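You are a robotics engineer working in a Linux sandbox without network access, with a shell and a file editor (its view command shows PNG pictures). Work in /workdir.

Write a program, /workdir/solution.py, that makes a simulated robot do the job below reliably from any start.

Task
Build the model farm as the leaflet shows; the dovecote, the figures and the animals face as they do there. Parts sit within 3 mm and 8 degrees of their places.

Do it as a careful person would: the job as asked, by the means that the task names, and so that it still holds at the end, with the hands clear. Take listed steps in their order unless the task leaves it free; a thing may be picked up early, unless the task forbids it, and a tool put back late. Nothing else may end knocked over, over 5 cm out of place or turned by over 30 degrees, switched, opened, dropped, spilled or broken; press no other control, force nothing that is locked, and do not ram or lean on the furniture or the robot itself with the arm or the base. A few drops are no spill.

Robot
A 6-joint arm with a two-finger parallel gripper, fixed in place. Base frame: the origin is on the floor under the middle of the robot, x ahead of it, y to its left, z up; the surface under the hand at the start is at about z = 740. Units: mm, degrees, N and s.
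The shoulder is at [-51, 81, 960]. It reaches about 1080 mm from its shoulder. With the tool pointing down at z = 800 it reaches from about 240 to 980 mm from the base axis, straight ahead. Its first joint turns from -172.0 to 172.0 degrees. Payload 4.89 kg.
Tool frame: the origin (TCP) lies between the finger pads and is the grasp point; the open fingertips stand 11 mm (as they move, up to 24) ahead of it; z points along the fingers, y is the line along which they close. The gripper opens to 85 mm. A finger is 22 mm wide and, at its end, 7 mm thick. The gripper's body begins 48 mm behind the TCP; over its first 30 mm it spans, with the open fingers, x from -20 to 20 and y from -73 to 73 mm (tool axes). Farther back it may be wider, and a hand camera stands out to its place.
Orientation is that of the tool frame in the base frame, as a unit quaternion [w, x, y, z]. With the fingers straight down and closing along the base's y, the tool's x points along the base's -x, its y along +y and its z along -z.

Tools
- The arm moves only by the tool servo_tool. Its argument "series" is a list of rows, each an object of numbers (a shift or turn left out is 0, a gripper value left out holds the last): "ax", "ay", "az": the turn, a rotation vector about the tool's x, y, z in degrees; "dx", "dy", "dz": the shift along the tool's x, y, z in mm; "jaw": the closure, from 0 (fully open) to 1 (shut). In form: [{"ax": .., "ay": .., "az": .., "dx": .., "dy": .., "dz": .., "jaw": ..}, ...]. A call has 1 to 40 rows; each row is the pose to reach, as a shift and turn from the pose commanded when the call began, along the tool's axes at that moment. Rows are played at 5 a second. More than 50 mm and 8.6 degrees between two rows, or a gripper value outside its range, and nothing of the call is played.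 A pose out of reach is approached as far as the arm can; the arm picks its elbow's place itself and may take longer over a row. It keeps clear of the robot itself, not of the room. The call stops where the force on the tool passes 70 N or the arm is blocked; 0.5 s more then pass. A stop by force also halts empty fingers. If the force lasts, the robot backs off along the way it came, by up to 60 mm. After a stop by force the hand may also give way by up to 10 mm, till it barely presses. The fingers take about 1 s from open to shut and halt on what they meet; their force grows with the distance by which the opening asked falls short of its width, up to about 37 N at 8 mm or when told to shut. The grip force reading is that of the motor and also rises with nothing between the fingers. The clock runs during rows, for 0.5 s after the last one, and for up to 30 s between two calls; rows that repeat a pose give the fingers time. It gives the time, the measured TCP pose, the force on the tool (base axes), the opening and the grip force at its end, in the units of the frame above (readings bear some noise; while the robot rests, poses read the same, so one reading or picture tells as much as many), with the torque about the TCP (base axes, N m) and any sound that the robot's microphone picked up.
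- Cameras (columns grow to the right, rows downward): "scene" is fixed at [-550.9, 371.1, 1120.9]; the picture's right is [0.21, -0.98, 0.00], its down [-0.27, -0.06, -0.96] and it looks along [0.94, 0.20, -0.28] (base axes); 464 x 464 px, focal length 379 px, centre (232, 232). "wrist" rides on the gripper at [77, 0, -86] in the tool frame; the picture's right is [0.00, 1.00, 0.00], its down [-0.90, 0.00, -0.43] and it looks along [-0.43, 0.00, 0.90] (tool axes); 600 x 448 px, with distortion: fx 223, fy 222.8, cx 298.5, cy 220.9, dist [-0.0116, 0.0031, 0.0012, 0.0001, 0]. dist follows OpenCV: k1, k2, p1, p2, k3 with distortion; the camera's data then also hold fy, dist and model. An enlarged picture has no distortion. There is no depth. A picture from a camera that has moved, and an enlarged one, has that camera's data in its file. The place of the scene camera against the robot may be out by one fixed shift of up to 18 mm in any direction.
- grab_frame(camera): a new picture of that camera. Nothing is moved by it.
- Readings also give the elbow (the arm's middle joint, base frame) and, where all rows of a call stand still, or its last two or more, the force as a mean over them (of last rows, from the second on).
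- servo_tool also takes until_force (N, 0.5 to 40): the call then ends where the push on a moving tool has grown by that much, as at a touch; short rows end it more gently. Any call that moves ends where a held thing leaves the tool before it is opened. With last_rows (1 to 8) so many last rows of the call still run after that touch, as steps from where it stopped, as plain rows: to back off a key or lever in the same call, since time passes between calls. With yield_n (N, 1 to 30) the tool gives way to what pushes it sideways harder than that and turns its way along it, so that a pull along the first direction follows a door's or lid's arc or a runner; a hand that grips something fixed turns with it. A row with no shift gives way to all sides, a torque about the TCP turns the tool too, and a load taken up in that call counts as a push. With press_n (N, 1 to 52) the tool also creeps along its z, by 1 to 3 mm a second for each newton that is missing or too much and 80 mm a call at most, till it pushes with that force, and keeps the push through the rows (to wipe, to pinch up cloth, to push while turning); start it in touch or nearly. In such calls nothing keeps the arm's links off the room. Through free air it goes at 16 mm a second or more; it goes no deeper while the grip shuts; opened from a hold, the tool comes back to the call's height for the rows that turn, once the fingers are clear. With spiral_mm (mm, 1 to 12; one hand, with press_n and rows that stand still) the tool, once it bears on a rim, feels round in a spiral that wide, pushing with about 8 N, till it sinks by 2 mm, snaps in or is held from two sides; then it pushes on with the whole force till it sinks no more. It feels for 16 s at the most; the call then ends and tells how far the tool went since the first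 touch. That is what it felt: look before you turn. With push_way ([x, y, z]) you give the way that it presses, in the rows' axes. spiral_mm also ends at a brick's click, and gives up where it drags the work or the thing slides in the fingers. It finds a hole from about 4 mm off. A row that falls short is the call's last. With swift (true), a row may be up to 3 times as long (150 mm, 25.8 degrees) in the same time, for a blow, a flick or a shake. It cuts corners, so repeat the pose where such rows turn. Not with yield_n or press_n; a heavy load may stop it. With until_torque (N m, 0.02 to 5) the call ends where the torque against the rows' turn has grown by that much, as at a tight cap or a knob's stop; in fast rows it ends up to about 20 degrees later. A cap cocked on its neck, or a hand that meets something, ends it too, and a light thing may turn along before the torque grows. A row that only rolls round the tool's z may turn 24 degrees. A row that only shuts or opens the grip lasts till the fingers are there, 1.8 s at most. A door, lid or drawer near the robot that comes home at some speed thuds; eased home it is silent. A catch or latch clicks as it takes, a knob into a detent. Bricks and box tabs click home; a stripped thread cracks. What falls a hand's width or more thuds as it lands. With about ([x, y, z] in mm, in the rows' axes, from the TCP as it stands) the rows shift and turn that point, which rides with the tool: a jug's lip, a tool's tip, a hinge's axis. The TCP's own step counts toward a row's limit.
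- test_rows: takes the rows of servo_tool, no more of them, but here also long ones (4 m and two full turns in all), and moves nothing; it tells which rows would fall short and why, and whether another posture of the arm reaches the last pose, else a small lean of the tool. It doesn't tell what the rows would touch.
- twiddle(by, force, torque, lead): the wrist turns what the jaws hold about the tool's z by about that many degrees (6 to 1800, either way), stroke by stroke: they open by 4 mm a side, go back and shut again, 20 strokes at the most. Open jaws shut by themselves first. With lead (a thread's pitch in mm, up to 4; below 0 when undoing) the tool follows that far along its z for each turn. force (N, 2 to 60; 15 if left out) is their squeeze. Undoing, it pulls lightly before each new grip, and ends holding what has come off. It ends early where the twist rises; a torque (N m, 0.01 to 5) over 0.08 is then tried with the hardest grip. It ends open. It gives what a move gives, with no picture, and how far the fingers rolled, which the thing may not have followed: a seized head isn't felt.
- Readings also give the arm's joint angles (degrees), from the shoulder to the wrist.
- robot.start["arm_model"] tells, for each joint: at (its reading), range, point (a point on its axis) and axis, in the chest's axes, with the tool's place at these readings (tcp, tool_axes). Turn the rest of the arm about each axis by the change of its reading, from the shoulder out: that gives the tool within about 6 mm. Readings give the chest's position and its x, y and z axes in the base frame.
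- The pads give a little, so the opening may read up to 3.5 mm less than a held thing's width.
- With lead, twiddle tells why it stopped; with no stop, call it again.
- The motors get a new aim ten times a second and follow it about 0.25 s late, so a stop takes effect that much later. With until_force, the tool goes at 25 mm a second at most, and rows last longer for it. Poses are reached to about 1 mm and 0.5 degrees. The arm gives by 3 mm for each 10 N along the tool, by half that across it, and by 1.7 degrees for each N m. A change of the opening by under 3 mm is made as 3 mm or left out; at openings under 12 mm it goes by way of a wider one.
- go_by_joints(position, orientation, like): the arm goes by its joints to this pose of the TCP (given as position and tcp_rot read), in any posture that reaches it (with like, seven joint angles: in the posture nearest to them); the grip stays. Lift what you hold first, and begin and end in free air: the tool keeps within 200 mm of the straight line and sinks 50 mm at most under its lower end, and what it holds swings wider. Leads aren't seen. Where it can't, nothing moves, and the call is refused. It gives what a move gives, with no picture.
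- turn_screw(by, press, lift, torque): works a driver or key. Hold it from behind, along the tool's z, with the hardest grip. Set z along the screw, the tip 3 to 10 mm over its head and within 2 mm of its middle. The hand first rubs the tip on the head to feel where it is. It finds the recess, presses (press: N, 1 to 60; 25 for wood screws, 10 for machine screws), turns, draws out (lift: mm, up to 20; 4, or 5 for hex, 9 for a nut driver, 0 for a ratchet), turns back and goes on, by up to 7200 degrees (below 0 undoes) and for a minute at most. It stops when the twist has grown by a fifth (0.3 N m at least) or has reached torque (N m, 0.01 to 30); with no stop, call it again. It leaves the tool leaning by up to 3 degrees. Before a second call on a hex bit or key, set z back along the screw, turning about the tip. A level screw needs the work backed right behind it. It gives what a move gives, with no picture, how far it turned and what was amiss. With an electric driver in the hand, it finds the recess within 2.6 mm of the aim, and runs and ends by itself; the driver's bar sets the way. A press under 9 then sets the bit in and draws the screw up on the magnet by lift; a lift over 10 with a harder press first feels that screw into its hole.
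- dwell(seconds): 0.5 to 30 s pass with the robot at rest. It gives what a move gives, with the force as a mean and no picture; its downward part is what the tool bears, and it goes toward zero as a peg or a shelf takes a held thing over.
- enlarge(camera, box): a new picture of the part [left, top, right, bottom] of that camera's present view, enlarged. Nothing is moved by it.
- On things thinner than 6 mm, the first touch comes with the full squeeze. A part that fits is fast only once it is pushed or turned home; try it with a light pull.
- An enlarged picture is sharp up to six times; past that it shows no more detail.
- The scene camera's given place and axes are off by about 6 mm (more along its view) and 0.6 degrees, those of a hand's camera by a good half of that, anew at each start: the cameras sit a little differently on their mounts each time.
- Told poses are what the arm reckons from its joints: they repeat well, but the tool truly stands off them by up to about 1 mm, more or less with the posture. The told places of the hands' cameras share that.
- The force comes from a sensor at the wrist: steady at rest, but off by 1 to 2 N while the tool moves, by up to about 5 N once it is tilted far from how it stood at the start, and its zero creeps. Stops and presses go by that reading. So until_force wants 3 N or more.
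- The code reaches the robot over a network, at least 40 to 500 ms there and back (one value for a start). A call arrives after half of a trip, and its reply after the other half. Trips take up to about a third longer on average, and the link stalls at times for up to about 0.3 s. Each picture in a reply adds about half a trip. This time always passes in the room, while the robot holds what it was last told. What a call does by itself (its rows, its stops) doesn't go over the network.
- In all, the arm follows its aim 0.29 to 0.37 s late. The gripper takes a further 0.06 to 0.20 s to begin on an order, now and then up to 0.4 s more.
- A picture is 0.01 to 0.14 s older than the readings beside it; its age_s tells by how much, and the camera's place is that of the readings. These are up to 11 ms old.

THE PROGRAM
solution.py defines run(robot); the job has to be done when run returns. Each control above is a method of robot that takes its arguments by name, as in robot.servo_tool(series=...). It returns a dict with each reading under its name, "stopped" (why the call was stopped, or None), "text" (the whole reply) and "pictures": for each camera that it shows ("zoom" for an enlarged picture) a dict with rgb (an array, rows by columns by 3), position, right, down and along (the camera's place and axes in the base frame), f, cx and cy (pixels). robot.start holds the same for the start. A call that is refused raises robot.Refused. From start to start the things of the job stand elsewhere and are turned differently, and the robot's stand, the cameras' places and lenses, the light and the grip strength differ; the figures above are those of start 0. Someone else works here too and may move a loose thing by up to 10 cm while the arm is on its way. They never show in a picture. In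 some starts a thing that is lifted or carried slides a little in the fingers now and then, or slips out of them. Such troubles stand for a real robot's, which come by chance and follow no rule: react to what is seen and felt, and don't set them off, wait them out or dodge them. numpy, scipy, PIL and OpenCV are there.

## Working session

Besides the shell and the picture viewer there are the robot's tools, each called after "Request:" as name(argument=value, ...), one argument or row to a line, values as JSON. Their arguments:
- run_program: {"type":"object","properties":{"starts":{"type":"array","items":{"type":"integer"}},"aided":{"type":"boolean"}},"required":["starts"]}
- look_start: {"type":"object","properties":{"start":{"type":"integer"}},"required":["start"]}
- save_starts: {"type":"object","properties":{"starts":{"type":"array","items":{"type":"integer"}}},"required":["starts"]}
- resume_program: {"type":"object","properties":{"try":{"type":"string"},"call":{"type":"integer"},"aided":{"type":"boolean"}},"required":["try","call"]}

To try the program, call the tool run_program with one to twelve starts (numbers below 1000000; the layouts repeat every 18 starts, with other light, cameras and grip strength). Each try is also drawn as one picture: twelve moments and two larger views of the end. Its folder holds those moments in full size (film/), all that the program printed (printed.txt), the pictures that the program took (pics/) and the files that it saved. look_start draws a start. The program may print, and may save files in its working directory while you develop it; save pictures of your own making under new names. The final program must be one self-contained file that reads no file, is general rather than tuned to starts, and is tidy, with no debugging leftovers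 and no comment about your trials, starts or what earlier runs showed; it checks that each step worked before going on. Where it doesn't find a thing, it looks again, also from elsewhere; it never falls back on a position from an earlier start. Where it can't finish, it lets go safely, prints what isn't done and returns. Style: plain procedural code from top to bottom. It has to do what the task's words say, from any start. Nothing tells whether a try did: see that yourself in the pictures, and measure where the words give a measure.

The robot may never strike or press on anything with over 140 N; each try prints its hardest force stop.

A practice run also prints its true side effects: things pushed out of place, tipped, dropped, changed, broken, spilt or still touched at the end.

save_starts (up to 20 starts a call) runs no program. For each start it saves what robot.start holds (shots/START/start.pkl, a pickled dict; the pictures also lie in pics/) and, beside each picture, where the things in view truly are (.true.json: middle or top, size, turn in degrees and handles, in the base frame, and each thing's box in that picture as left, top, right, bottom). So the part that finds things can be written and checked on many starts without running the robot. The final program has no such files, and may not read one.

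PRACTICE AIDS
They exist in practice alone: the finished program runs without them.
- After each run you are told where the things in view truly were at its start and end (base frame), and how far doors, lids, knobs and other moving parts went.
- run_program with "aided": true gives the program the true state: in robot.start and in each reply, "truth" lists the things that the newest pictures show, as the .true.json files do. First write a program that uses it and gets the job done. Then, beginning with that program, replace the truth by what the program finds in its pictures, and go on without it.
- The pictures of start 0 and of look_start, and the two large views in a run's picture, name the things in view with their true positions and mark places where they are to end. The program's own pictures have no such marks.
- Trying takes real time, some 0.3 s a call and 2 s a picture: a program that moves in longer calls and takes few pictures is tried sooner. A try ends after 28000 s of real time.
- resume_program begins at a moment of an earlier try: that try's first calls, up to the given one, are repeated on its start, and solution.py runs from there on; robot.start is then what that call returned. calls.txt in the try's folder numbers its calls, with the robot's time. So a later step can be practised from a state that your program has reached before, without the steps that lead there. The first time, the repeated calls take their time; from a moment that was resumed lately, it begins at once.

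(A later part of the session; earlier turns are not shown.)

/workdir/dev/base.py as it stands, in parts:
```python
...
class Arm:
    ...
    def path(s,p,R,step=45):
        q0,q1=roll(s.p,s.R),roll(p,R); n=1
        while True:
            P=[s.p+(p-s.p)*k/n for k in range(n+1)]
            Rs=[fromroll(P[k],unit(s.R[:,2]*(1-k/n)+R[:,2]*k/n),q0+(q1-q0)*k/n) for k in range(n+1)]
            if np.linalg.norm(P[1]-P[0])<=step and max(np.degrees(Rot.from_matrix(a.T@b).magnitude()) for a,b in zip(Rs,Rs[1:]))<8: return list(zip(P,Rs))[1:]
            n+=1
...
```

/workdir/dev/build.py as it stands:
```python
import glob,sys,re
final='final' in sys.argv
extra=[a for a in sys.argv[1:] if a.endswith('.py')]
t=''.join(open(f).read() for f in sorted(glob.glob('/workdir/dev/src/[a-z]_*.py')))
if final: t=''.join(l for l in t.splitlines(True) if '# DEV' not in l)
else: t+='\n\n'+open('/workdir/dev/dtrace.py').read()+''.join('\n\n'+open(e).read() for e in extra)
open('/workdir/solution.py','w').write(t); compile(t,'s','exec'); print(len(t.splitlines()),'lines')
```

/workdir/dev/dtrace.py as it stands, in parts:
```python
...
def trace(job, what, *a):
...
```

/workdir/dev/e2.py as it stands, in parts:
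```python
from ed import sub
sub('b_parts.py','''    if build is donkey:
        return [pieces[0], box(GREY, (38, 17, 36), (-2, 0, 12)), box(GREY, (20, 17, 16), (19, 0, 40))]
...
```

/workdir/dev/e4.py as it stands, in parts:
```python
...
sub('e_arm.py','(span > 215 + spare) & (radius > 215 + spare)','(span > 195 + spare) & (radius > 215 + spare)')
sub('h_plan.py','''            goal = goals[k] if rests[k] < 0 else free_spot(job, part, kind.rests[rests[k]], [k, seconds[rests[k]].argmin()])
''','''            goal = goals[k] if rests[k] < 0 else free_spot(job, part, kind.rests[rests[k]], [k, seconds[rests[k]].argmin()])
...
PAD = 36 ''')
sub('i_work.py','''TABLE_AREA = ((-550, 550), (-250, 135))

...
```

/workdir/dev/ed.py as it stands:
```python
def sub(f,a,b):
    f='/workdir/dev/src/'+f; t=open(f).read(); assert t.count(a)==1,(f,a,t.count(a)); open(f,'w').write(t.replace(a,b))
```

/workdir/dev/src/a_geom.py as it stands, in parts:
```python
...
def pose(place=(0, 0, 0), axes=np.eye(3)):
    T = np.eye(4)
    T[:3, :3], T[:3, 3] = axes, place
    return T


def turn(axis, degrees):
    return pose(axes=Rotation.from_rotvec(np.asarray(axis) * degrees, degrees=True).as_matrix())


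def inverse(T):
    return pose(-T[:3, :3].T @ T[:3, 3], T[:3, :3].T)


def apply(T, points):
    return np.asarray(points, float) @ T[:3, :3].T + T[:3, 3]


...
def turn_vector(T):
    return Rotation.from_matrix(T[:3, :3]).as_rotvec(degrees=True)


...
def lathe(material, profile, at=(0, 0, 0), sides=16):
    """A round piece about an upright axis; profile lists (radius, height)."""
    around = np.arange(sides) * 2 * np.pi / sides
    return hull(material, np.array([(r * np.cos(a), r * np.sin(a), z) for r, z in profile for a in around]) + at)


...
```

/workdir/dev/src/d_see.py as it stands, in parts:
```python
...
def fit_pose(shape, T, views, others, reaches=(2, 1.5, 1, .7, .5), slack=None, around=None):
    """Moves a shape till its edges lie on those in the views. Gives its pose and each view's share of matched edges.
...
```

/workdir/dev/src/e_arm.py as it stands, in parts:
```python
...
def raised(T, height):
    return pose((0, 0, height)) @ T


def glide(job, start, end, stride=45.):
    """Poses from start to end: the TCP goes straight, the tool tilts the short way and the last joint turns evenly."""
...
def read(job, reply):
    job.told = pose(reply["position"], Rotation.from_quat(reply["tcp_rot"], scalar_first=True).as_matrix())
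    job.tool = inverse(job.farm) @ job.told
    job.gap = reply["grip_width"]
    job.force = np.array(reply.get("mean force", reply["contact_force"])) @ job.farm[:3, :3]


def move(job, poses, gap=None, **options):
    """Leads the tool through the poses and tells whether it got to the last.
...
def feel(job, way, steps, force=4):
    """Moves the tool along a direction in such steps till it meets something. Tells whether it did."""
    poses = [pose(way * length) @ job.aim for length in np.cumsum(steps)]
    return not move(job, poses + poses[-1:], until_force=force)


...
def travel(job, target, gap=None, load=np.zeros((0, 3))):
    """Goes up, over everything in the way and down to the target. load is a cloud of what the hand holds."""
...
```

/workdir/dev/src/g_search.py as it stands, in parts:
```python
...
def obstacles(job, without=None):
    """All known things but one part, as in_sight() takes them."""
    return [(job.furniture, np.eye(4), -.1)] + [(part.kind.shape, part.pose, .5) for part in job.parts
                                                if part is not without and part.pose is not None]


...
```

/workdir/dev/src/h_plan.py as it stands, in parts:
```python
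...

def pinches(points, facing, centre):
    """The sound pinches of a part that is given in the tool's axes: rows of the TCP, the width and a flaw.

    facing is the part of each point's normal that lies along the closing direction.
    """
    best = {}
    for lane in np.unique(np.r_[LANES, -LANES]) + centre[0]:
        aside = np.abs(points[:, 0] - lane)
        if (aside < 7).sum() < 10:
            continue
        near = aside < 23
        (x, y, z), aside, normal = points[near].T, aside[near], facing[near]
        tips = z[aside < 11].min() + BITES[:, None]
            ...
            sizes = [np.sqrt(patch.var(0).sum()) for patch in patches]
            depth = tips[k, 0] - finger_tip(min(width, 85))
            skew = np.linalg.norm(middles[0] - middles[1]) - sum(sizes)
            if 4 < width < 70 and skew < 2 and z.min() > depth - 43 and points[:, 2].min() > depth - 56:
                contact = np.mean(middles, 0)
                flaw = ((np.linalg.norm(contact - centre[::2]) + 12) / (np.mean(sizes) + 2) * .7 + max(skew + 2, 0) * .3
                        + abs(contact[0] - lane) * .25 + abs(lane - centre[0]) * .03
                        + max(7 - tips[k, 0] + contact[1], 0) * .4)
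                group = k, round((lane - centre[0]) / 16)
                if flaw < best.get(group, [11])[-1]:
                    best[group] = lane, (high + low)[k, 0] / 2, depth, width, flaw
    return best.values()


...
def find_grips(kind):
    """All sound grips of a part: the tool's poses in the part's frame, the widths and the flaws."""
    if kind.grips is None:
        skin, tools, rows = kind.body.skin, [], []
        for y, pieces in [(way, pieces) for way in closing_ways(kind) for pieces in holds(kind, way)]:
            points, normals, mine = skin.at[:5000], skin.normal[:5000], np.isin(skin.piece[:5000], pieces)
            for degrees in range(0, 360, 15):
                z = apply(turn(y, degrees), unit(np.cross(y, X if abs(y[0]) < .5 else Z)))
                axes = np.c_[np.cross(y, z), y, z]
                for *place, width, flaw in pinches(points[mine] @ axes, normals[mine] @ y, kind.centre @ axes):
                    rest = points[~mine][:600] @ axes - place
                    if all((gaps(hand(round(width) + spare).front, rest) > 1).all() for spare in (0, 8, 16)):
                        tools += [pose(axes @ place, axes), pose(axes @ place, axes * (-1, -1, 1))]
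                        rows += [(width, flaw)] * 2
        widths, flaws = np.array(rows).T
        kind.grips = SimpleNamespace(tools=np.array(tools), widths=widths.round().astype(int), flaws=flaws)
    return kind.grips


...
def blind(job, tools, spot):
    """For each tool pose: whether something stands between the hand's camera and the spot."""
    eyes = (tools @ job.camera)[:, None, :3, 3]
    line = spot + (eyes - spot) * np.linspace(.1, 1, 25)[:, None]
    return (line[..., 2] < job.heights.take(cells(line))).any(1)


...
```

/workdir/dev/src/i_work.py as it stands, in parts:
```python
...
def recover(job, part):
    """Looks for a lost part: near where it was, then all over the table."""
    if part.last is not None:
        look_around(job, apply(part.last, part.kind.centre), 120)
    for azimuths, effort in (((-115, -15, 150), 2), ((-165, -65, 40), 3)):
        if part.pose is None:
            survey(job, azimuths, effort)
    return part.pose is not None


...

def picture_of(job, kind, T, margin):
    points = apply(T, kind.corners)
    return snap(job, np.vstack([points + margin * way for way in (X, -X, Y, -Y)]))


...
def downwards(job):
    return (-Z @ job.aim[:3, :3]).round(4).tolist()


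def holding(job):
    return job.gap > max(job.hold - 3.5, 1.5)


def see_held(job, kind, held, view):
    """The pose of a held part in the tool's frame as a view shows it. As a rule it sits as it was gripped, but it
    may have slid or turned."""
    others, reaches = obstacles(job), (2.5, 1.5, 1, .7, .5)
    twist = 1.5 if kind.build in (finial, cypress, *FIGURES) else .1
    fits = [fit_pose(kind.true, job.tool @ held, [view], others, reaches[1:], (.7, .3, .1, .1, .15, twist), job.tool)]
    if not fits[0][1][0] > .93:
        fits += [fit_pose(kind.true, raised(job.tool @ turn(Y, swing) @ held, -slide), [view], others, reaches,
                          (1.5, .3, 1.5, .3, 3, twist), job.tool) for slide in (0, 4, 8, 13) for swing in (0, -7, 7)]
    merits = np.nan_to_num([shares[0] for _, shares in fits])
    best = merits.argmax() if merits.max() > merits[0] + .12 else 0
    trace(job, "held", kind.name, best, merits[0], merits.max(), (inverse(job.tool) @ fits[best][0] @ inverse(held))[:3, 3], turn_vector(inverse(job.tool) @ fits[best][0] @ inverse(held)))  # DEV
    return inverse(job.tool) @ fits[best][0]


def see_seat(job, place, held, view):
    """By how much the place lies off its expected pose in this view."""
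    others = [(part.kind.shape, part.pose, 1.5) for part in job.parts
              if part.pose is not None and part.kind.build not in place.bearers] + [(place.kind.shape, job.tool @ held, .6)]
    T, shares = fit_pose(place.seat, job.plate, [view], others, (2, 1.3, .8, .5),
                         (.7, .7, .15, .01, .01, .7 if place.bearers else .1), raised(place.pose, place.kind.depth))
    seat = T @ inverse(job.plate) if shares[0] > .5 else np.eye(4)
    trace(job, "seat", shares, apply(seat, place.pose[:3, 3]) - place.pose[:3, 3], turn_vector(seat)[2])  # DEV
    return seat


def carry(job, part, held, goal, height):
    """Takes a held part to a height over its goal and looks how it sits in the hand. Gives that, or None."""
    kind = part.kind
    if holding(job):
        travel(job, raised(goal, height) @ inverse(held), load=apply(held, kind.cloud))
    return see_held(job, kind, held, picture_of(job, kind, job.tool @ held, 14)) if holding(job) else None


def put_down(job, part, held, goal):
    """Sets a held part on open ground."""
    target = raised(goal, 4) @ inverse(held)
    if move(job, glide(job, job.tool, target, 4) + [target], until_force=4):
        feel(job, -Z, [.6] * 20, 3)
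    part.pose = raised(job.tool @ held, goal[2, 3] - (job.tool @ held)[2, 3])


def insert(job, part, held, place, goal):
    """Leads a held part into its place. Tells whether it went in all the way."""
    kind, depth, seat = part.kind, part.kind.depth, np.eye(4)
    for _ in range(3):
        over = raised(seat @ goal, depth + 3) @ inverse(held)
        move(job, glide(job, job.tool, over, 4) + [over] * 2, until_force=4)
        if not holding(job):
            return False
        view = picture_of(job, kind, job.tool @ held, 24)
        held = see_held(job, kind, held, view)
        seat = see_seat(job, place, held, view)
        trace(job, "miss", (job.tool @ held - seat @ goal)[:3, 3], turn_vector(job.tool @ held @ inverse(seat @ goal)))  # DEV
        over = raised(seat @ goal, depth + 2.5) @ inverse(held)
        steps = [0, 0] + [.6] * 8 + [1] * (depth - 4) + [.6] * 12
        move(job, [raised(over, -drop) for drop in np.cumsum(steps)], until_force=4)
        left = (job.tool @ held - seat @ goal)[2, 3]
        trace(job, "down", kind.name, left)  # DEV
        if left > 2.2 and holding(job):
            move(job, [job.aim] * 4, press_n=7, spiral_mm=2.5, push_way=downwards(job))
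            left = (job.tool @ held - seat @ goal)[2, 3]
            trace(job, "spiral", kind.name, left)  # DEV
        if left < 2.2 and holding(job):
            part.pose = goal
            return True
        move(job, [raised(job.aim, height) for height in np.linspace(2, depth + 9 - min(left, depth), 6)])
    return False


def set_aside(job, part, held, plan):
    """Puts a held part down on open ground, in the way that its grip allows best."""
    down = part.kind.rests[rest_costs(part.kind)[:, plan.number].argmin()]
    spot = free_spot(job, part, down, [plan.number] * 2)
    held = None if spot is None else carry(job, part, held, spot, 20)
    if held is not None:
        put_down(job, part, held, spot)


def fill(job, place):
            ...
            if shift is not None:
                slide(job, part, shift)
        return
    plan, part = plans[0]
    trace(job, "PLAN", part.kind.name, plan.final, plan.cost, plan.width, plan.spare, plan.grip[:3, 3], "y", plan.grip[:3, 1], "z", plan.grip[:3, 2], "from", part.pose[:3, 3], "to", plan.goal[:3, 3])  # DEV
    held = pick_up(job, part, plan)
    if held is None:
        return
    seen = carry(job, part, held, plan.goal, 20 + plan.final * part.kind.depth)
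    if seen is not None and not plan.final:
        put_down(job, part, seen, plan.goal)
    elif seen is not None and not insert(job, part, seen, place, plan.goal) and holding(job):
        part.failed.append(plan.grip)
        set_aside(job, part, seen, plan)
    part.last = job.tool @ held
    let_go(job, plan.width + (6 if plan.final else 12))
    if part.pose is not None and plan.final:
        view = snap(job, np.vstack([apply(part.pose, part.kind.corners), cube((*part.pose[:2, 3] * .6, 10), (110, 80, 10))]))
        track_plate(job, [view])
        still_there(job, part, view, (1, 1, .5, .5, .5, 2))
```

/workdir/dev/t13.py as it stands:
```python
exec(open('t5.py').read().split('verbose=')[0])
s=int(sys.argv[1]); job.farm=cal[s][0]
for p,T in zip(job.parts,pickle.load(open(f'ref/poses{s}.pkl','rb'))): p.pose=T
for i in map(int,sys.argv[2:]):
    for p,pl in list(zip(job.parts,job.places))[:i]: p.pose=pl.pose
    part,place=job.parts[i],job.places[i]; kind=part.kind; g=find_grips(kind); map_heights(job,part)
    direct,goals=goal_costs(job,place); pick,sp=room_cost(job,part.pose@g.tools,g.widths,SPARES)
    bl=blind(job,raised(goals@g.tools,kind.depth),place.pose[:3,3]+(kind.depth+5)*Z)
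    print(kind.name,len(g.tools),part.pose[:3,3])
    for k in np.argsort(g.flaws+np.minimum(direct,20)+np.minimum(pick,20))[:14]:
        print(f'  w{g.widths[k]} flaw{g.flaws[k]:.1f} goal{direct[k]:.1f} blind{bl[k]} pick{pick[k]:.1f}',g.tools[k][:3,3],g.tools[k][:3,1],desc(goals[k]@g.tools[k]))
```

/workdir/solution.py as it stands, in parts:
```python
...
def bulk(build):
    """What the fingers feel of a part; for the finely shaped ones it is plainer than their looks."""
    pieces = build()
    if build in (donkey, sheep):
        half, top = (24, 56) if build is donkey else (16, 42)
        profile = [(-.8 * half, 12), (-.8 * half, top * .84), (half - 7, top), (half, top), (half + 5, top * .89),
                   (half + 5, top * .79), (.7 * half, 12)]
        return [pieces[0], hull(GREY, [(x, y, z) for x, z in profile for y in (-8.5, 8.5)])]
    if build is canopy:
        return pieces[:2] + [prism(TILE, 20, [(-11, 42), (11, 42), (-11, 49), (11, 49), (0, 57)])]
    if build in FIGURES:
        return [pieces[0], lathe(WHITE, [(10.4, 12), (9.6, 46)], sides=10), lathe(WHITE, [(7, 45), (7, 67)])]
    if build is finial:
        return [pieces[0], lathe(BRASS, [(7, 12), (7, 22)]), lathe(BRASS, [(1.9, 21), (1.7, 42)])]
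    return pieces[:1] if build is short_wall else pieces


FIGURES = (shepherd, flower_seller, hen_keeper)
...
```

```bash
cd /workdir/dev; cat > /tmp/e.py <<'EOF'
import sys; sys.path.insert(0,'/workdir/dev')
from ed import sub
t=open('/workdir/dev/src/i_work.py').read()
i=t.index('def see_held'); j=t.index('def see_seat')
t=t[:i]+'''def see_held(job, kind, held, view):
    """The pose of a held part in the tool's frame as a view shows it. As a rule it sits as it was gripped, but it
    may have slid or turned."""
    others, reaches = obstacles(job), (2.5, 1.5, 1, .7, .5)
    twist = 1.5 if kind.build in (finial, cypress, *FIGURES) else .1
    rock = 3 if kind.build is sheep else .1
    fits = [fit_pose(kind.true, job.tool @ held, [view], others, reaches[1:], (.7, .3, .1, rock, .15, twist), job.tool)]
    if not fits[0][1][0] > .93:
        fits += [fit_pose(kind.true, raised(job.tool @ turn(Y, swing) @ held, -slide), [view], others, reaches,
                          (1.5, .3, 1.5, max(rock, .3), 3, twist), job.tool) for slide in (0, 4, 8, 13) for swing in (0, -7, 7)]
    merits = np.nan_to_num([shares[0] for _, shares in fits])
    best = merits.argmax() if merits.max() > merits[0] + .2 else 0
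    trace(job, "held", kind.name, best, merits[0], merits.max(), (inverse(job.tool) @ fits[best][0] @ inverse(held))[:3, 3], turn_vector(inverse(job.tool) @ fits[best][0] @ inverse(held)), "HELD", held[:3].round(4).ravel().tolist())  # DEV
    return inverse(job.tool) @ fits[best][0]


'''+t[j:]
i=t.index('def carry'); j=t.index('def put_down')
t=t[:i]+'''def carry(job, part, held, goal, height):
    """Takes a held part over its goal, at least so high and high enough for the camera to see all of it. Gives how it
    sits in the hand, or None if it has slipped out."""
    kind = part.kind
    while height < 150 and blind(job, raised(goal, height)[None] @ inverse(held), goal[:3, 3] + height * Z)[0]:
        height += 20
    if holding(job):
        travel(job, raised(goal, height) @ inverse(held), load=apply(held, kind.cloud))
    return see_held(job, kind, held, picture_of(job, kind, job.tool @ held, 14)) if holding(job) else None


'''+t[j:]
i=t.index('def insert'); j=t.index('def set_aside')
t=t[:i]+'''def touch_down(job, held, goal, depth):
    """Lowers a held part from just over its socket till it meets something. Gives its height over the goal then."""
    over = raised(goal, depth + 2.5) @ inverse(held)
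    move(job, glide(job, job.tool, over, 2)[:-1] + [over] * 2)
    steps = [.6] * 8 + [1] * (depth - 4) + [.6] * 12
    if move(job, [raised(over, -drop) for drop in np.cumsum(steps)], until_force=4):
        feel(job, -Z, [.8] * 15)
    trace(job, "down", (job.tool @ held - goal)[2, 3])  # DEV
    return (job.tool @ held - goal)[2, 3]


def insert(job, part, held, place, plan):
    """Leads a held part from over its place into it. If it lands on the rim, the hand feels round in a spiral, or,
    where the grip is too weak for that, tries spot after spot. Tells whether it went in all the way."""
    kind, depth, goal = part.kind, part.kind.depth, plan.goal
    over = raised(goal, depth + 3) @ inverse(held)
    move(job, glide(job, job.tool, over, 4) + [over] * 2, until_force=4)
    if not blind(job, job.tool[None], goal[:3, 3] + (depth + 5) * Z)[0] and holding(job):
        view = picture_of(job, kind, job.tool @ held, 24)
        held = see_held(job, kind, held, view)
        goal = see_seat(job, place, held, view) @ goal
    firm = kind.grips.flaws[plan.number] < 5 and place.tries % 2
    for shift in HOPS[:1 if firm else None]:
        if not holding(job):
            return False
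        left = touch_down(job, held, pose(shift @ job.farm[:3, :3]) @ goal, depth)
        if left > SEATED and (firm or left < depth - 4) and holding(job):
            move(job, [job.aim] * 4, press_n=7, spiral_mm=2.5, push_way=downwards(job))
            left = (job.tool @ held - goal)[2, 3]
            trace(job, "spiral", left)  # DEV
        if left < SEATED and holding(job):
            part.pose = plan.goal
            return True
        move(job, [raised(job.aim, rise) for rise in np.linspace(1, depth + 4.5 - min(left, depth), 4)])
    return False


'''+t[j:]
i=t.index('    seen = carry(job, part, held, plan.goal, 20 +'); j=t.index('    part.last = job.tool @ held')
t=t[:i]+'''    for _ in range(3):
        seen = carry(job, part, held, plan.goal, 20 + plan.final * part.kind.depth)
        if seen is not None and not plan.final:
            put_down(job, part, seen, plan.goal)
        if seen is None or not plan.final or insert(job, part, seen, place, plan):
            break
    else:
        part.failed.append(plan.grip)
        set_aside(job, part, seen, plan)
'''+t[j:]
open('/workdir/dev/src/i_work.py','w').write(t)
sub('i_work.py','''def picture_of(''','''SEATED = 2.2  # a part that comes to a stop this close over its place is in it
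HOPS = np.array(sorted(itertools.product(range(-2, 3), range(-2, 3), [0]), key=np.linalg.norm)[:13])


def picture_of(''')
sub('i_work.py','''        if part.pose is None:
            recover(job, part)
''','''        if part.pose is None and not recover(job, part):
            place.tries += 3
''')
EOF
python /tmp/e.py; sed -n '/^def fill/,$p' src/i_work.py
```

```text
def fill(job, place):
    """Makes one move towards filling a place: it finds the part, stands it up or sets it in."""
    parts = [part for part in job.parts if part.kind is place.kind
             and all(part is not sitter(job, other) for other in job.places)]
    for part in parts:
        if part.pose is None and not recover(job, part):
            place.tries += 3
    plans = [(find_plan(job, part, place), part) for part in parts if part.pose is not None]
    plans = sorted([entry for entry in plans if entry[0] is not None], key=lambda entry: entry[0].cost)
    if not plans:
        trace(job, "no plan", place.kind.name)  # DEV
        for part in [part for part in parts if part.pose is not None][:1]:
            shift = find_slide(job, part, place)
            trace(job, "slide", shift)  # DEV
            if shift is not None:
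                slide(job, part, shift)
        return
    plan, part = plans[0]
    trace(job, "PLAN", part.kind.name, plan.final, plan.cost, plan.width, plan.spare, plan.grip[:3, 3], "y", plan.grip[:3, 1], "z", plan.grip[:3, 2], "from", part.pose[:3, 3], "to", plan.goal[:3, 3])  # DEV
    held = pick_up(job, part, plan)
    if held is None:
        return
    for _ in range(3):
        seen = carry(job, part, held, plan.goal, 20 + plan.final * part.kind.depth)
        if seen is not None and not plan.final:
            put_down(job, part, seen, plan.goal)
        if seen is None or not plan.final or insert(job, part, seen, place, plan):
            break
    else:
        part.failed.append(plan.grip)
        set_aside(job, part, seen, plan)
    part.last = job.tool @ held
    let_go(job, plan.width + (6 if plan.final else 12))
    if part.pose is not None and plan.final:
        view = snap(job, np.vstack([apply(part.pose, part.kind.corners), cube((*part.pose[:2, 3] * .6, 10), (110, 80, 10))]))
        track_plate(job, [view])
        still_there(job, part, view, (1, 1, .5, .5, .5, 2))
```

Request:
run_program(
  starts=[17],
  aided=true,
)

```text
start 17: the program ran to its end; ended at 110 s after 63 calls; force stops 0; side effects: none; picture: runs/020_start17/film.png
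truly, at the start (base frame, mm): long barn wall middle [318.0, 721.0, 789.0], turned -45.0 degrees; short barn wall middle [237.0, 803.0, 789.0], turned -45.0 degrees; short barn wall middle [184.0, 750.0, 789.0], turned -45.0 degrees; barn post middle [233.0, 707.0, 788.0], turned -45.0 degrees; barn post middle [269.0, 672.0, 788.0], turned -45.0 degrees; clay donkey middle [362.0, 328.0, 780.0], turned 89.0 degrees; barn beam middle [233.0, 440.0, 758.0], turned 48.0 degrees; barn roof middle [70.0, 623.0, 779.0], turned 68.0 degrees; dovecote foot middle [658.0, 361.0, 782.0], turned -45.0 degrees; dovecote loft middle [491.0, 223.0, 777.0], turned -45.0 degrees; dovecote roof middle [548.0, 159.0, 775.0], turned -45.0 degrees; brass finial middle [266.0, 352.0, 761.0], turned -5.0 degrees; model cypress middle [778.0, 262.0, 807.0], turned -45.0 degrees; model cypress middle [728.0, 212.0, 807.0], turned -45.0 degrees; model well middle [714.0, 304.0, 768.0], turned -45.0 degrees; well canopy middle [380.0, 199.0, 747.0], turned 97.0 degrees
truly, at the end (base frame, mm): long barn wall middle [318.0, 721.0, 789.0], turned -45.0 degrees; short barn wall middle [237.0, 803.0, 789.0], turned -45.0 degrees; short barn wall middle [184.0, 750.0, 789.0], turned -45.0 degrees; barn post middle [233.0, 707.0, 788.0], turned -45.0 degrees; barn post middle [269.0, 672.0, 788.0], turned -45.0 degrees; clay donkey middle [362.0, 328.0, 780.0], turned 89.0 degrees; barn beam middle [233.0, 440.0, 758.0], turned 48.0 degrees; barn roof middle [70.0, 623.0, 779.0], turned 68.0 degrees; dovecote foot middle [658.0, 361.0, 782.0], turned -45.0 degrees; dovecote loft middle [491.0, 223.0, 777.0], turned -45.0 degrees; dovecote roof middle [548.0, 159.0, 775.0], turned -45.0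 degrees; brass finial middle [266.0, 352.0, 761.0], turned -5.0 degrees; model cypress middle [778.0, 262.0, 807.0], turned -45.0 degrees; model cypress middle [729.0, 212.0, 807.0], turned -45.0 degrees; model well middle [714.0, 304.0, 768.0], turned -45.0 degrees; well canopy middle [380.0, 199.0, 747.0], turned 97.0 degrees
```

```bash
cd /workdir/dev; cat ../runs/020_start17/probe.txt; tail -4 /tmp/mon.txt; python - <<'EOF'
import pickle,glob
d=pickle.load(open(sorted(glob.glob('/workdir/runs/020_start17/v/*.pkl'))[-1],'rb')); print(d['truth'])
EOF
ls ../runs/020_start17/v | tail -3
```

```text
[[ -0.    -1.    -0.   374.97]
 [  1.    -0.    -0.    10.24]
 [  0.    -0.     1.     0.42]
 [  0.     0.     0.     1.  ]]
tip z 98 97.95155404837635 True width 7.2 [-0.1  -0.06  0.48]
tip z 90 90.11328053611302 True width 11.6 [-0.21 -0.44  0.23]
tip z 82 82.35155404837633 True width 15.6 [-0.14  0.06  0.37]
tip z 74 73.49987948925863 True width 17.7 [ 0.16 -0.18  0.43]
tip z 68 67.54594455079103 True width 19.2 [-0.01 -0.11  0.36]
tip z 62 61.7016673484285 True width 20.7 [-0.02 -0.21  0.29]
tip z 56 56.658118522962525 True width 22.0 [-0.35 -0.15  0.15]
tip z 50 49.93781659272655 True width 23.6 [-0.11 -0.26  0.35]
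tip z 44 44.15401884181006 True width 23.9 [-0.23 -0.4   0.47]
tip z 36 37.553827351680425 True width 23.9 [-0.54 -0.25  3.27]
15:18:03 562 3 0.03
15:18:33 562 3 0.02
15:19:03 565 3 0.01
15:19:33 550 3 0.09
[{'name': 'long barn wall', 'centre': [318.0, 721.0, 789.0], 'size': [130.0, 12.0, 75.0], 'yaw': -45.0, 'tilt': 0, 'foot_top_z': [752.0, 827.0]}, {'name': 'short barn wall', 'centre': [237.0, 803.0, 789.0], 'size': [12.0, 38.0, 75.0], 'yaw': -45.0, 'tilt': 0, 'foot_top_z': [752.0, 827.0]}, {'name': 'short barn wall', 'centre': [184.0, 750.0, 789.0], 'size': [12.0, 38.0, 75.0], 'yaw': -45.0, 'tilt': 0, 'foot_top_z': [752.0, 827.0]}, {'name': 'barn post', 'centre': [233.0, 707.0, 788.0], 'size': [14.0, 14.0, 73.0], 'yaw': -45.0, 'tilt': 0, 'foot_top_z': [752.0, 825.0]}, {'name': 'barn post', 'centre': [269.0, 672.0, 788.0], 'size': [14.0, 14.0, 73.0], 'yaw': -45.0, 'tilt': 0, 'foot_top_z': [752.0, 825.0]}, {'name': 'clay donkey', 'centre': [362.0, 328.0, 780.0], 'size': [53.0, 18.0, 56.0], 'yaw': 89.0, 'tilt': 0, 'foot_top_z': [752.0, 808.0]}, {'name': 'barn beam', 'centre': [233.0, 440.0, 758.0], 'size': [140.0, 18.0, 12.0], 'yaw': 48.0, 'tilt': 0, 'foot_top_z': [752.0, 764.0]}, {'name': 'barn roof', 'centre': [70.0, 623.0, 779.0], 'size': [150.0, 106.0, 54.0], 'yaw': 68.0, 'tilt': 0, 'foot_top_z': [752.0, 806.0]}, {'name': 'dovecote foot', 'centre': [658.0, 361.0, 782.0], 'size': [48.0, 48.0, 60.0], 'yaw': -45.0, 'tilt': 0, 'foot_top_z': [752.0, 812.0]}, {'name': 'dovecote loft', 'centre': [491.0, 223.0, 777.0], 'size': [48.0, 48.0, 50.0], 'yaw': -45.0, 'tilt': 0, 'foot_top_z': [752.0, 802.0]}, {'name': 'dovecote roof', 'centre': [548.0, 159.0, 775.0], 'size': [56.0, 56.0, 47.0], 'yaw': -45.0, 'tilt': 0, 'foot_top_z': [752.0, 799.0]}, {'name': 'brass finial', 'centre':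 [266.0, 352.0, 761.0], 'size': [14.0, 14.0, 42.0], 'yaw': -5.0, 'tilt': 0, 'foot_top_z': [740.0, 782.0]}, {'name': 'model cypress', 'centre': [778.0, 262.0, 807.0], 'size': [25.0, 25.0, 110.0], 'yaw': -45.0, 'tilt': 0, 'foot_top_z': [752.0, 862.0]}, {'name': 'model cypress', 'centre': [729.0, 212.0, 807.0], 'size': [25.0, 25.0, 110.0], 'yaw': -45.0, 'tilt': 1, 'foot_top_z': [752.0, 862.0]}, {'name': 'model well', 'centre': [714.0, 304.0, 768.0], 'size': [38.0, 38.0, 32.0], 'yaw': -45.0, 'tilt': 0, 'foot_top_z': [752.0, 784.0]}, {'name': 'well canopy', 'centre': [380.0, 199.0, 747.0], 'size': [40.0, 22.0, 57.0], 'yaw': 97.0, 'tilt': 79, 'foot_top_z': [730.0, 763.0]}]
0053.pkl
0057.pkl
0061.pkl
```

```bash
cd /workdir/dev; cat > /tmp/e.py <<'EOF'
import sys; sys.path.insert(0,'/workdir/dev')
from ed import sub
sub('b_parts.py','''    if build is finial:
        return [pieces[0], lathe(BRASS, [(7, 12)''','''    if build is cypress:
        return [pieces[0], lathe(LEAF, [(8, 12), (12.4, 30), (12.4, 48.5), (8.1, 82), (.4, 110)], sides=12)]
    if build is finial:
        return [pieces[0], lathe(BRASS, [(7, 12)''')
sub('h_plan.py','def pinches(points, facing, centre):','def pinches(points, facing, centre, spacing):')
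sub('h_plan.py','''    facing is the part of each point's normal that lies along the closing direction.
''','''    facing is the part of each point's normal that lies along the closing direction. Of pinches that lie closer
    together than spacing, the best is kept.
''')
sub('h_plan.py','round((lane - centre[0]) / 16)','round((lane - centre[0]) / spacing)')
sub('h_plan.py','''                for *place, width, flaw in pinches(points[mine] @ axes, normals[mine] @ y, kind.centre @ axes):
''','''                for *place, width, flaw in pinches(points[mine] @ axes, normals[mine] @ y, kind.centre @ axes, spacing):
''')
sub('h_plan.py','''        skin, tools, rows = kind.body.skin, [], []
''','''        skin, tools, rows = kind.body.skin, [], []
        spacing = 4 if kind.build is cypress else 16  # the cypresses' places are tight
''')
EOF
python /tmp/e.py; time python t13.py 17 14 15
```

```text
cypress 24812 [374.74  10.11   0.51]
  w19 flaw8.5 goal2.3 blindFalse pick0.8 [-1.08  4.05 91.69] [-0.97 -0.26 -0.  ] lean15@-165 cam15
  w19 flaw8.5 goal2.3 blindFalse pick0.8 [-4.05 -1.07 91.69] [ 0.26 -0.97 -0.  ] lean15@-165 cam15
  w21 flaw7.2 goal3.8 blindTrue pick0.8 [ 0.65 -2.33 85.07] [0.97 0.26 0.  ] lean15@-165 cam15
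  w19 flaw8.8 goal2.3 blindFalse pick0.8 [ 4.12  1.05 91.9 ] [-0.26  0.97  0.  ] lean15@-165 cam15
  w19 flaw8.8 goal2.3 blindFalse pick0.8 [ 1.08 -4.11 91.89] [0.97 0.26 0.  ] lean15@-165 cam15
  w21 flaw7.3 goal3.8 blindTrue pick0.8 [-0.64  2.28 84.87] [-0.97 -0.26 -0.  ] lean15@-165 cam15
  w21 flaw7.4 goal3.8 blindTrue pick0.8 [-2.3  -0.54 84.86] [ 0.26 -0.97 -0.  ] lean15@-165 cam15
  w21 flaw7.7 goal3.8 blindTrue pick0.8 [ 2.33  0.65 85.07] [-0.26  0.97  0.  ] lean15@-165 cam15
  w17 flaw9.6 goal2.3 blindFalse pick0.8 [-5.56 -1.49 97.52] [ 0.26 -0.97 -0.  ] lean15@-165 cam15
  w22 flaw5.7 goal7.0 blindTrue pick0.0 [ 2.9   0.76 78.35] [-0.26  0.97  0.  ] lean0@0 cam15
  w22 flaw5.7 goal7.0 blindTrue pick0.0 [ 2.9   0.76 78.35] [ 0.26 -0.97 -0.  ] lean0@0 cam-165
  w17 flaw9.6 goal2.3 blindFalse pick0.8 [-1.49  5.56 97.53] [-0.97 -0.26 -0.  ] lean15@-165 cam15
  w22 flaw5.7 goal7.0 blindTrue pick0.0 [-2.89 -0.79 78.35] [ 0.26 -0.97 -0.  ] lean0@0 cam15
  w22 flaw5.7 goal7.0 blindTrue pick0.0 [-2.89 -0.79 78.35] [-0.26  0.97  0.  ] lean0@0 cam-165
cypress 24812 [374.65  80.    -0.  ]
  w24 flaw3.5 goal0.8 blindFalse pick0.8 [ -2.82 -10.52  62.61] [-0.97  0.26  0.  ] lean15@-15 cam-15
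  w24 flaw3.7 goal0.8 blindFalse pick0.8 [-10.43  -2.8   62.26] [-0.26  0.97  0.  ] lean15@15 cam15
  w24 flaw3.9 goal0.8 blindFalse pick0.8 [  2.8  -10.44  62.27] [-0.97 -0.26 -0.  ] lean15@15 cam15
  w24 flaw3.9 goal0.8 blindFalse pick0.8 [-10.54   2.82  62.67] [0.26 0.97 0.  ] lean15@-15 cam-15
  w24 flaw4.0 goal0.8 blindFalse pick0.8 [10.43 -2.79 62.24] [-0.26 -0.97 -0.  ] lean15@-15 cam-15
  w24 flaw2.7 goal2.3 blindFalse pick0.8 [ 1.31 -4.88 67.86] [-0.97 -0.26 -0.  ] lean15@15 cam15
  w24 flaw2.8 goal2.3 blindFalse pick0.8 [-1.33 -4.97 68.21] [-0.97  0.26  0.  ] lean15@-15 cam-15
  w24 flaw2.9 goal2.3 blindFalse pick0.8 [-4.87  1.3  67.8 ] [0.26 0.97 0.  ] lean15@-15 cam-15
  w24 flaw4.5 goal0.8 blindFalse pick0.8 [ -3.76 -14.02  60.65] [-0.97  0.26  0.  ] lean15@-15 cam-15
  w24 flaw3.1 goal2.3 blindFalse pick0.8 [-1.47 -0.39 66.24] [-0.26  0.97  0.  ] lean15@15 cam15
  w24 flaw3.1 goal2.3 blindFalse pick0.8 [-5.03 -1.35 68.42] [-0.26  0.97  0.  ] lean15@15 cam15
  w24 flaw4.7 goal0.8 blindFalse pick0.8 [-2.19 -8.4  69.78] [-0.97  0.26  0.  ] lean15@-15 cam-15
  w24 flaw4.7 goal0.8 blindFalse pick0.8 [ 2.27 -8.39 69.83] [-0.97 -0.26 -0.  ] lean15@15 cam15
  w24 flaw3.2 goal2.3 blindFalse pick0.8 [ 5.03 -1.35 68.44] [-0.26 -0.97 -0.  ] lean15@-15 cam-15
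real	0m11.632s
user	0m10.191s
sys	0m0.221s
```

```bash
cd /workdir/dev; python build.py
```

```text
1788 lines
```

Request:
run_program(
  starts=[0,2,3,9,14,16],
  aided=true,
)

```text
start 0: the program ran to its end; ended at 913 s after 410 calls; force stops 0; side effects: none; picture: runs/021_start0/film.png
truly, at the start (base frame, mm): long barn wall middle [283.0, 757.0, 789.0], turned -45.0 degrees; short barn wall middle [44.0, 796.0, 746.0], turned -82.0 degrees; short barn wall middle [176.0, 934.0, 746.0], turned 124.0 degrees; barn post middle [198.0, 743.0, 788.0], turned -45.0 degrees; barn post middle [233.0, 707.0, 788.0], turned -45.0 degrees; clay donkey middle [242.0, 482.0, 780.0], turned 3.0 degrees; barn beam middle [208.0, 407.0, 755.0], turned -61.0 degrees; barn roof middle [120.0, 588.0, 779.0], turned -170.0 degrees; dovecote foot middle [622.0, 396.0, 782.0], turned -45.0 degrees; dovecote loft middle [456.0, 258.0, 777.0], turned -45.0 degrees; dovecote roof middle [513.0, 195.0, 775.0], turned -45.0 degrees; brass finial middle [424.0, 314.0, 773.0], turned -77.0 degrees; model cypress middle [742.0, 297.0, 807.0], turned -45.0 degrees; model cypress middle [693.0, 248.0, 807.0], turned -45.0 degrees; model well middle [679.0, 340.0, 768.0], turned -45.0 degrees; well canopy middle [603.0, 156.0, 777.0], turned -62.0 degrees
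truly, at the end (base frame, mm): long barn wall middle [417.0, 608.0, 799.0], turned -45.0 degrees; short barn wall middle [353.0, 627.0, 799.0], turned -45.0 degrees; short barn wall middle [437.0, 544.0, 799.0], turned -45.0 degrees; barn post middle [407.0, 514.0, 798.0], turned -45.0 degrees; barn post middle [323.0, 597.0, 798.0], turned 45.0 degrees; clay donkey middle [387.0, 574.0, 790.0], turned -45.0 degrees; barn beam middle [365.0, 555.0, 831.0], turned -44.0 degrees; barn roof middle [392.0, 582.0, 857.0], turned 136.0 degrees; dovecote foot middle [509.0, 480.0, 792.0], turned -45.0 degrees; dovecote loft middle [510.0, 480.0, 839.0], turned -45.0 degrees; dovecote roof middle [510.0, 480.0, 879.0], turned -45.0 degrees; brass finial middle [510.0, 481.0, 912.0], turned -20.0 degrees; model cypress middle [553.0, 451.0, 817.0], turned 45.0 degrees; model cypress middle [483.0, 530.0, 817.0], turned -135.0 degrees; model well middle [422.0, 436.0, 778.0], turned -45.0 degrees; well canopy middle [423.0, 436.0, 808.0], turned 135.0 degrees
The farm is built.

start 2: the program ran to its end; ended at 838 s after 387 calls; force stops 0; side effects: none; picture: runs/021_start2/film.png
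truly, at the start (base frame, mm): long barn wall middle [424.0, 615.0, 789.0], turned -45.0 degrees; short barn wall middle [327.0, 546.0, 789.0], turned 63.0 degrees; short barn wall middle [290.0, 644.0, 789.0], turned -45.0 degrees; barn post middle [339.0, 601.0, 788.0], turned -45.0 degrees; barn post middle [375.0, 566.0, 788.0], turned -45.0 degrees; clay donkey middle [415.0, 525.0, 780.0], turned -45.0 degrees; barn beam middle [381.0, 239.0, 756.0], turned -30.0 degrees; barn roof middle [262.0, 495.0, 779.0], turned -45.0 degrees; dovecote foot middle [764.0, 255.0, 782.0], turned -45.0 degrees; dovecote loft middle [597.0, 117.0, 777.0], turned -45.0 degrees; dovecote roof middle [654.0, 53.0, 775.0], turned -45.0 degrees; brass finial middle [510.0, 212.0, 773.0], turned 131.0 degrees; model cypress middle [884.0, 156.0, 807.0], turned -45.0 degrees; model cypress middle [834.0, 106.0, 807.0], turned -45.0 degrees; model well middle [820.0, 198.0, 768.0], turned -45.0 degrees; well canopy middle [748.0, 32.0, 764.0], turned 33.0 degrees
truly, at the end (base frame, mm): long barn wall middle [558.0, 466.0, 799.0], turned -45.0 degrees; short barn wall middle [579.0, 402.0, 799.0], turned 135.0 degrees; short barn wall middle [495.0, 486.0, 799.0], turned -45.0 degrees; barn post middle [466.0, 457.0, 798.0], turned -136.0 degrees; barn post middle [549.0, 373.0, 798.0], turned 45.0 degrees; clay donkey middle [528.0, 433.0, 790.0], turned -45.0 degrees; barn beam middle [507.0, 414.0, 831.0], turned -45.0 degrees; barn roof middle [534.0, 442.0, 857.0], turned -45.0 degrees; dovecote foot middle [651.0, 339.0, 792.0], turned -45.0 degrees; dovecote loft middle [651.0, 339.0, 839.0], turned -45.0 degrees; dovecote roof middle [651.0, 339.0, 879.0], turned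 -135.0 degrees; brass finial middle [651.0, 339.0, 912.0], turned -133.0 degrees; model cypress middle [694.0, 309.0, 817.0], turned 45.0 degrees; model cypress middle [625.0, 389.0, 817.0], turned -134.0 degrees; model well middle [564.0, 295.0, 778.0], turned 135.0 degrees; well canopy middle [564.0, 294.0, 808.0], turned -45.0 degrees
The farm is built.

start 3: the program ran to its end; ended at 1003 s after 476 calls; force stops 0; side effects: none; picture: runs/021_start3/film.png
truly, at the start (base frame, mm): long barn wall middle [318.0, 721.0, 789.0], turned -45.0 degrees; short barn wall middle [237.0, 803.0, 789.0], turned -45.0 degrees; short barn wall middle [141.0, 742.0, 789.0], turned 25.0 degrees; barn post middle [233.0, 707.0, 788.0], turned -45.0 degrees; barn post middle [269.0, 672.0, 788.0], turned -45.0 degrees; clay donkey middle [245.0, 534.0, 780.0], turned 55.0 degrees; barn beam middle [241.0, 360.0, 749.0], turned 133.0 degrees; barn roof middle [82.0, 635.0, 779.0], turned -17.0 degrees; dovecote foot middle [658.0, 361.0, 782.0], turned -45.0 degrees; dovecote loft middle [491.0, 223.0, 777.0], turned -45.0 degrees; dovecote roof middle [548.0, 159.0, 775.0], turned -45.0 degrees; brass finial middle [286.0, 445.0, 773.0], turned 47.0 degrees; model cypress middle [778.0, 262.0, 807.0], turned -45.0 degrees; model cypress middle [728.0, 212.0, 807.0], turned -45.0 degrees; model well middle [714.0, 304.0, 768.0], turned -45.0 degrees; well canopy middle [639.0, 66.0, 768.0], turned -141.0 degrees
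truly, at the end (base frame, mm): long barn wall middle [453.0, 571.0, 799.0], turned -45.0 degrees; short barn wall middle [473.0, 508.0, 799.0], turned 135.0 degrees; short barn wall middle [389.0, 592.0, 799.0], turned -45.0 degrees; barn post middle [443.0, 479.0, 798.0], turned -45.0 degrees; barn post middle [359.0, 562.0, 798.0], turned -135.0 degrees; clay donkey middle [422.0, 538.0, 790.0], turned -45.0 degrees; barn beam middle [402.0, 520.0, 831.0], turned 135.0 degrees; barn roof middle [429.0, 547.0, 857.0], turned 135.0 degrees; dovecote foot middle [545.0, 445.0, 792.0], turned -45.0 degrees; dovecote loft middle [546.0, 445.0, 839.0], turned -45.0 degrees; dovecote roof middle [546.0, 445.0, 879.0], turned -135.0 degrees; brass finial middle [546.0, 444.0, 912.0], turned 141.0 degrees; model cypress middle [589.0, 415.0, 817.0], turned -44.0 degrees; model cypress middle [520.0, 494.0, 817.0], turned 135.0 degrees; model well middle [458.0, 400.0, 778.0], turned -45.0 degrees; well canopy middle [458.0, 400.0, 808.0], turned -45.0 degrees
The farm is built.

start 9: the program ran to its end; ended at 223 s after 110 calls; force stops 0; side effects: none; picture: runs/021_start9/film.png
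truly, at the start (base frame, mm): long barn wall middle [354.0, 686.0, 789.0], turned -45.0 degrees; short barn wall middle [118.0, 725.0, 759.0], turned -131.0 degrees; short barn wall middle [192.0, 799.0, 746.0], turned 145.0 degrees; barn post middle [269.0, 672.0, 788.0], turned -45.0 degrees; barn post middle [304.0, 636.0, 788.0], turned -45.0 degrees; clay donkey middle [345.0, 596.0, 780.0], turned -45.0 degrees; barn beam middle [320.0, 286.0, 746.0], turned 133.0 degrees; barn roof middle [232.0, 557.0, 779.0], turned -78.0 degrees; dovecote foot middle [693.0, 325.0, 782.0], turned -45.0 degrees; dovecote loft middle [527.0, 187.0, 777.0], turned -45.0 degrees; dovecote roof middle [564.0, 104.0, 775.0], turned 18.0 degrees; brass finial middle [618.0, 320.0, 773.0], turned -25.0 degrees; model cypress middle [813.0, 226.0, 807.0], turned -45.0 degrees; model cypress middle [764.0, 177.0, 807.0], turned -45.0 degrees; model well middle [750.0, 269.0, 768.0], turned -45.0 degrees; well canopy middle [794.0, 98.0, 763.0], turned 78.0 degrees
truly, at the end (base frame, mm): long barn wall middle [354.0, 686.0, 789.0], turned -45.0 degrees; short barn wall middle [424.0, 557.0, 799.0], turned 135.0 degrees; short barn wall middle [192.0, 799.0, 746.0], turned 145.0 degrees; barn post middle [269.0, 672.0, 788.0], turned -45.0 degrees; barn post middle [304.0, 636.0, 788.0], turned -45.0 degrees; clay donkey middle [345.0, 596.0, 780.0], turned -45.0 degrees; barn beam middle [320.0, 286.0, 746.0], turned 133.0 degrees; barn roof middle [232.0, 557.0, 779.0], turned -78.0 degrees; dovecote foot middle [693.0, 325.0, 782.0], turned -45.0 degrees; dovecote loft middle [527.0, 187.0, 777.0], turned -45.0 degrees; dovecote roof middle [564.0, 104.0, 775.0], turned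 18.0 degrees; brass finial middle [618.0, 320.0, 773.0], turned -24.0 degrees; model cypress middle [813.0, 226.0, 807.0], turned -45.0 degrees; model cypress middle [764.0, 177.0, 807.0], turned -45.0 degrees; model well middle [750.0, 269.0, 768.0], turned -45.0 degrees; well canopy middle [794.0, 98.0, 763.0], turned 78.0 degrees
Not done: short wall, long wall, post, post, donkey, beam, barn roof, well, dovecote foot, canopy, dovecote loft, dovecote roof, finial, cypress, cypress, sheep, shepherd, flower seller, hen keeper

start 14: the program ran to its end; ended at 1076 s after 450 calls; force stops 0; side effects: none; picture: runs/021_start14/film.png
truly, at the start (base frame, mm): long barn wall middle [424.0, 686.0, 789.0], turned -45.0 degrees; short barn wall middle [193.0, 663.0, 789.0], turned 162.0 degrees; short barn wall middle [290.0, 714.0, 789.0], turned -45.0 degrees; barn post middle [339.0, 672.0, 788.0], turned -45.0 degrees; barn post middle [375.0, 636.0, 788.0], turned -45.0 degrees; clay donkey middle [152.0, 507.0, 749.0], turned 134.0 degrees; barn beam middle [425.0, 342.0, 758.0], turned -29.0 degrees; barn roof middle [262.0, 566.0, 779.0], turned -45.0 degrees; dovecote foot middle [764.0, 325.0, 782.0], turned -45.0 degrees; dovecote loft middle [598.0, 187.0, 777.0], turned -45.0 degrees; dovecote roof middle [654.0, 124.0, 775.0], turned -45.0 degrees; brass finial middle [523.0, 289.0, 773.0], turned 170.0 degrees; model cypress middle [884.0, 226.0, 807.0], turned -45.0 degrees; model cypress middle [834.0, 177.0, 807.0], turned -45.0 degrees; model well middle [820.0, 269.0, 768.0], turned -45.0 degrees; well canopy middle [720.0, -44.0, 763.0], turned 68.0 degrees
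truly, at the end (base frame, mm): short barn wall middle [495.0, 557.0, 799.0], turned 135.0 degrees; short barn wall middle [578.0, 474.0, 799.0], turned -45.0 degrees; barn post middle [548.0, 444.0, 798.0], turned -135.0 degrees; barn post middle [465.0, 528.0, 798.0], turned 45.0 degrees; clay donkey middle [528.0, 504.0, 790.0], turned -45.0 degrees; barn beam middle [507.0, 486.0, 831.0], turned -45.0 degrees; barn roof middle [534.0, 512.0, 857.0], turned -45.0 degrees; dovecote foot middle [651.0, 410.0, 792.0], turned -45.0 degrees; dovecote loft middle [650.0, 410.0, 839.0], turned -45.0 degrees; dovecote roof middle [650.0, 410.0, 879.0], turned -135.0 degrees; brass finial middle [650.0, 411.0, 912.0], turned -69.0 degrees; model cypress middle [695.0, 380.0, 817.0], turned 46.0 degrees; model cypress middle [625.0, 460.0, 817.0], turned -134.0 degrees; model well middle [564.0, 366.0, 778.0], turned -45.0 degrees; well canopy middle [564.0, 367.0, 809.0], turned 135.0 degrees; clay shepherd middle [431.0, 484.0, 796.0], turned -44.0 degrees
The farm is built.

start 16: the program ran to its end; ended at 929 s after 397 calls; force stops 0; side effects: none; picture: runs/021_start16/film.png
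truly, at the start (base frame, mm): long barn wall middle [283.0, 615.0, 789.0], turned -45.0 degrees; short barn wall middle [201.0, 697.0, 789.0], turned -45.0 degrees; short barn wall middle [78.0, 613.0, 789.0], turned -125.0 degrees; barn post middle [198.0, 601.0, 788.0], turned -45.0 degrees; barn post middle [233.0, 566.0, 788.0], turned -45.0 degrees; clay donkey middle [274.0, 525.0, 780.0], turned -45.0 degrees; barn beam middle [166.0, 281.0, 746.0], turned 137.0 degrees; barn roof middle [179.0, 468.0, 779.0], turned -148.0 degrees; dovecote foot middle [622.0, 255.0, 782.0], turned -45.0 degrees; dovecote loft middle [456.0, 117.0, 777.0], turned -45.0 degrees; dovecote roof middle [513.0, 53.0, 775.0], turned -45.0 degrees; brass finial middle [361.0, 232.0, 773.0], turned 150.0 degrees; model cypress middle [742.0, 156.0, 807.0], turned -45.0 degrees; model cypress middle [693.0, 106.0, 807.0], turned -45.0 degrees; model well middle [679.0, 198.0, 768.0], turned -45.0 degrees; well canopy middle [562.0, -77.0, 763.0], turned -19.0 degrees
truly, at the end (base frame, mm): short barn wall middle [436.0, 403.0, 799.0], turned 135.0 degrees; short barn wall middle [352.0, 486.0, 799.0], turned -45.0 degrees; barn post middle [322.0, 456.0, 798.0], turned -135.0 degrees; barn post middle [405.0, 373.0, 798.0], turned 45.0 degrees; clay donkey middle [386.0, 432.0, 790.0], turned -45.0 degrees; barn beam middle [364.0, 415.0, 831.0], turned -45.0 degrees; barn roof middle [390.0, 441.0, 857.0], turned -45.0 degrees; dovecote foot middle [508.0, 339.0, 792.0], turned -45.0 degrees; dovecote loft middle [508.0, 339.0, 839.0], turned -45.0 degrees; dovecote roof middle [508.0, 340.0, 879.0], turned -45.0 degrees; brass finial middle [508.0, 340.0, 912.0], turned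 -17.0 degrees; model cypress middle [482.0, 389.0, 817.0], turned -134.0 degrees; model cypress middle [552.0, 310.0, 817.0], turned 135.0 degrees; model well middle [421.0, 295.0, 778.0], turned 135.0 degrees; well canopy middle [422.0, 296.0, 808.0], turned -45.0 degrees; clay shepherd middle [288.0, 412.0, 796.0], turned -45.0 degrees
The farm is built.
```

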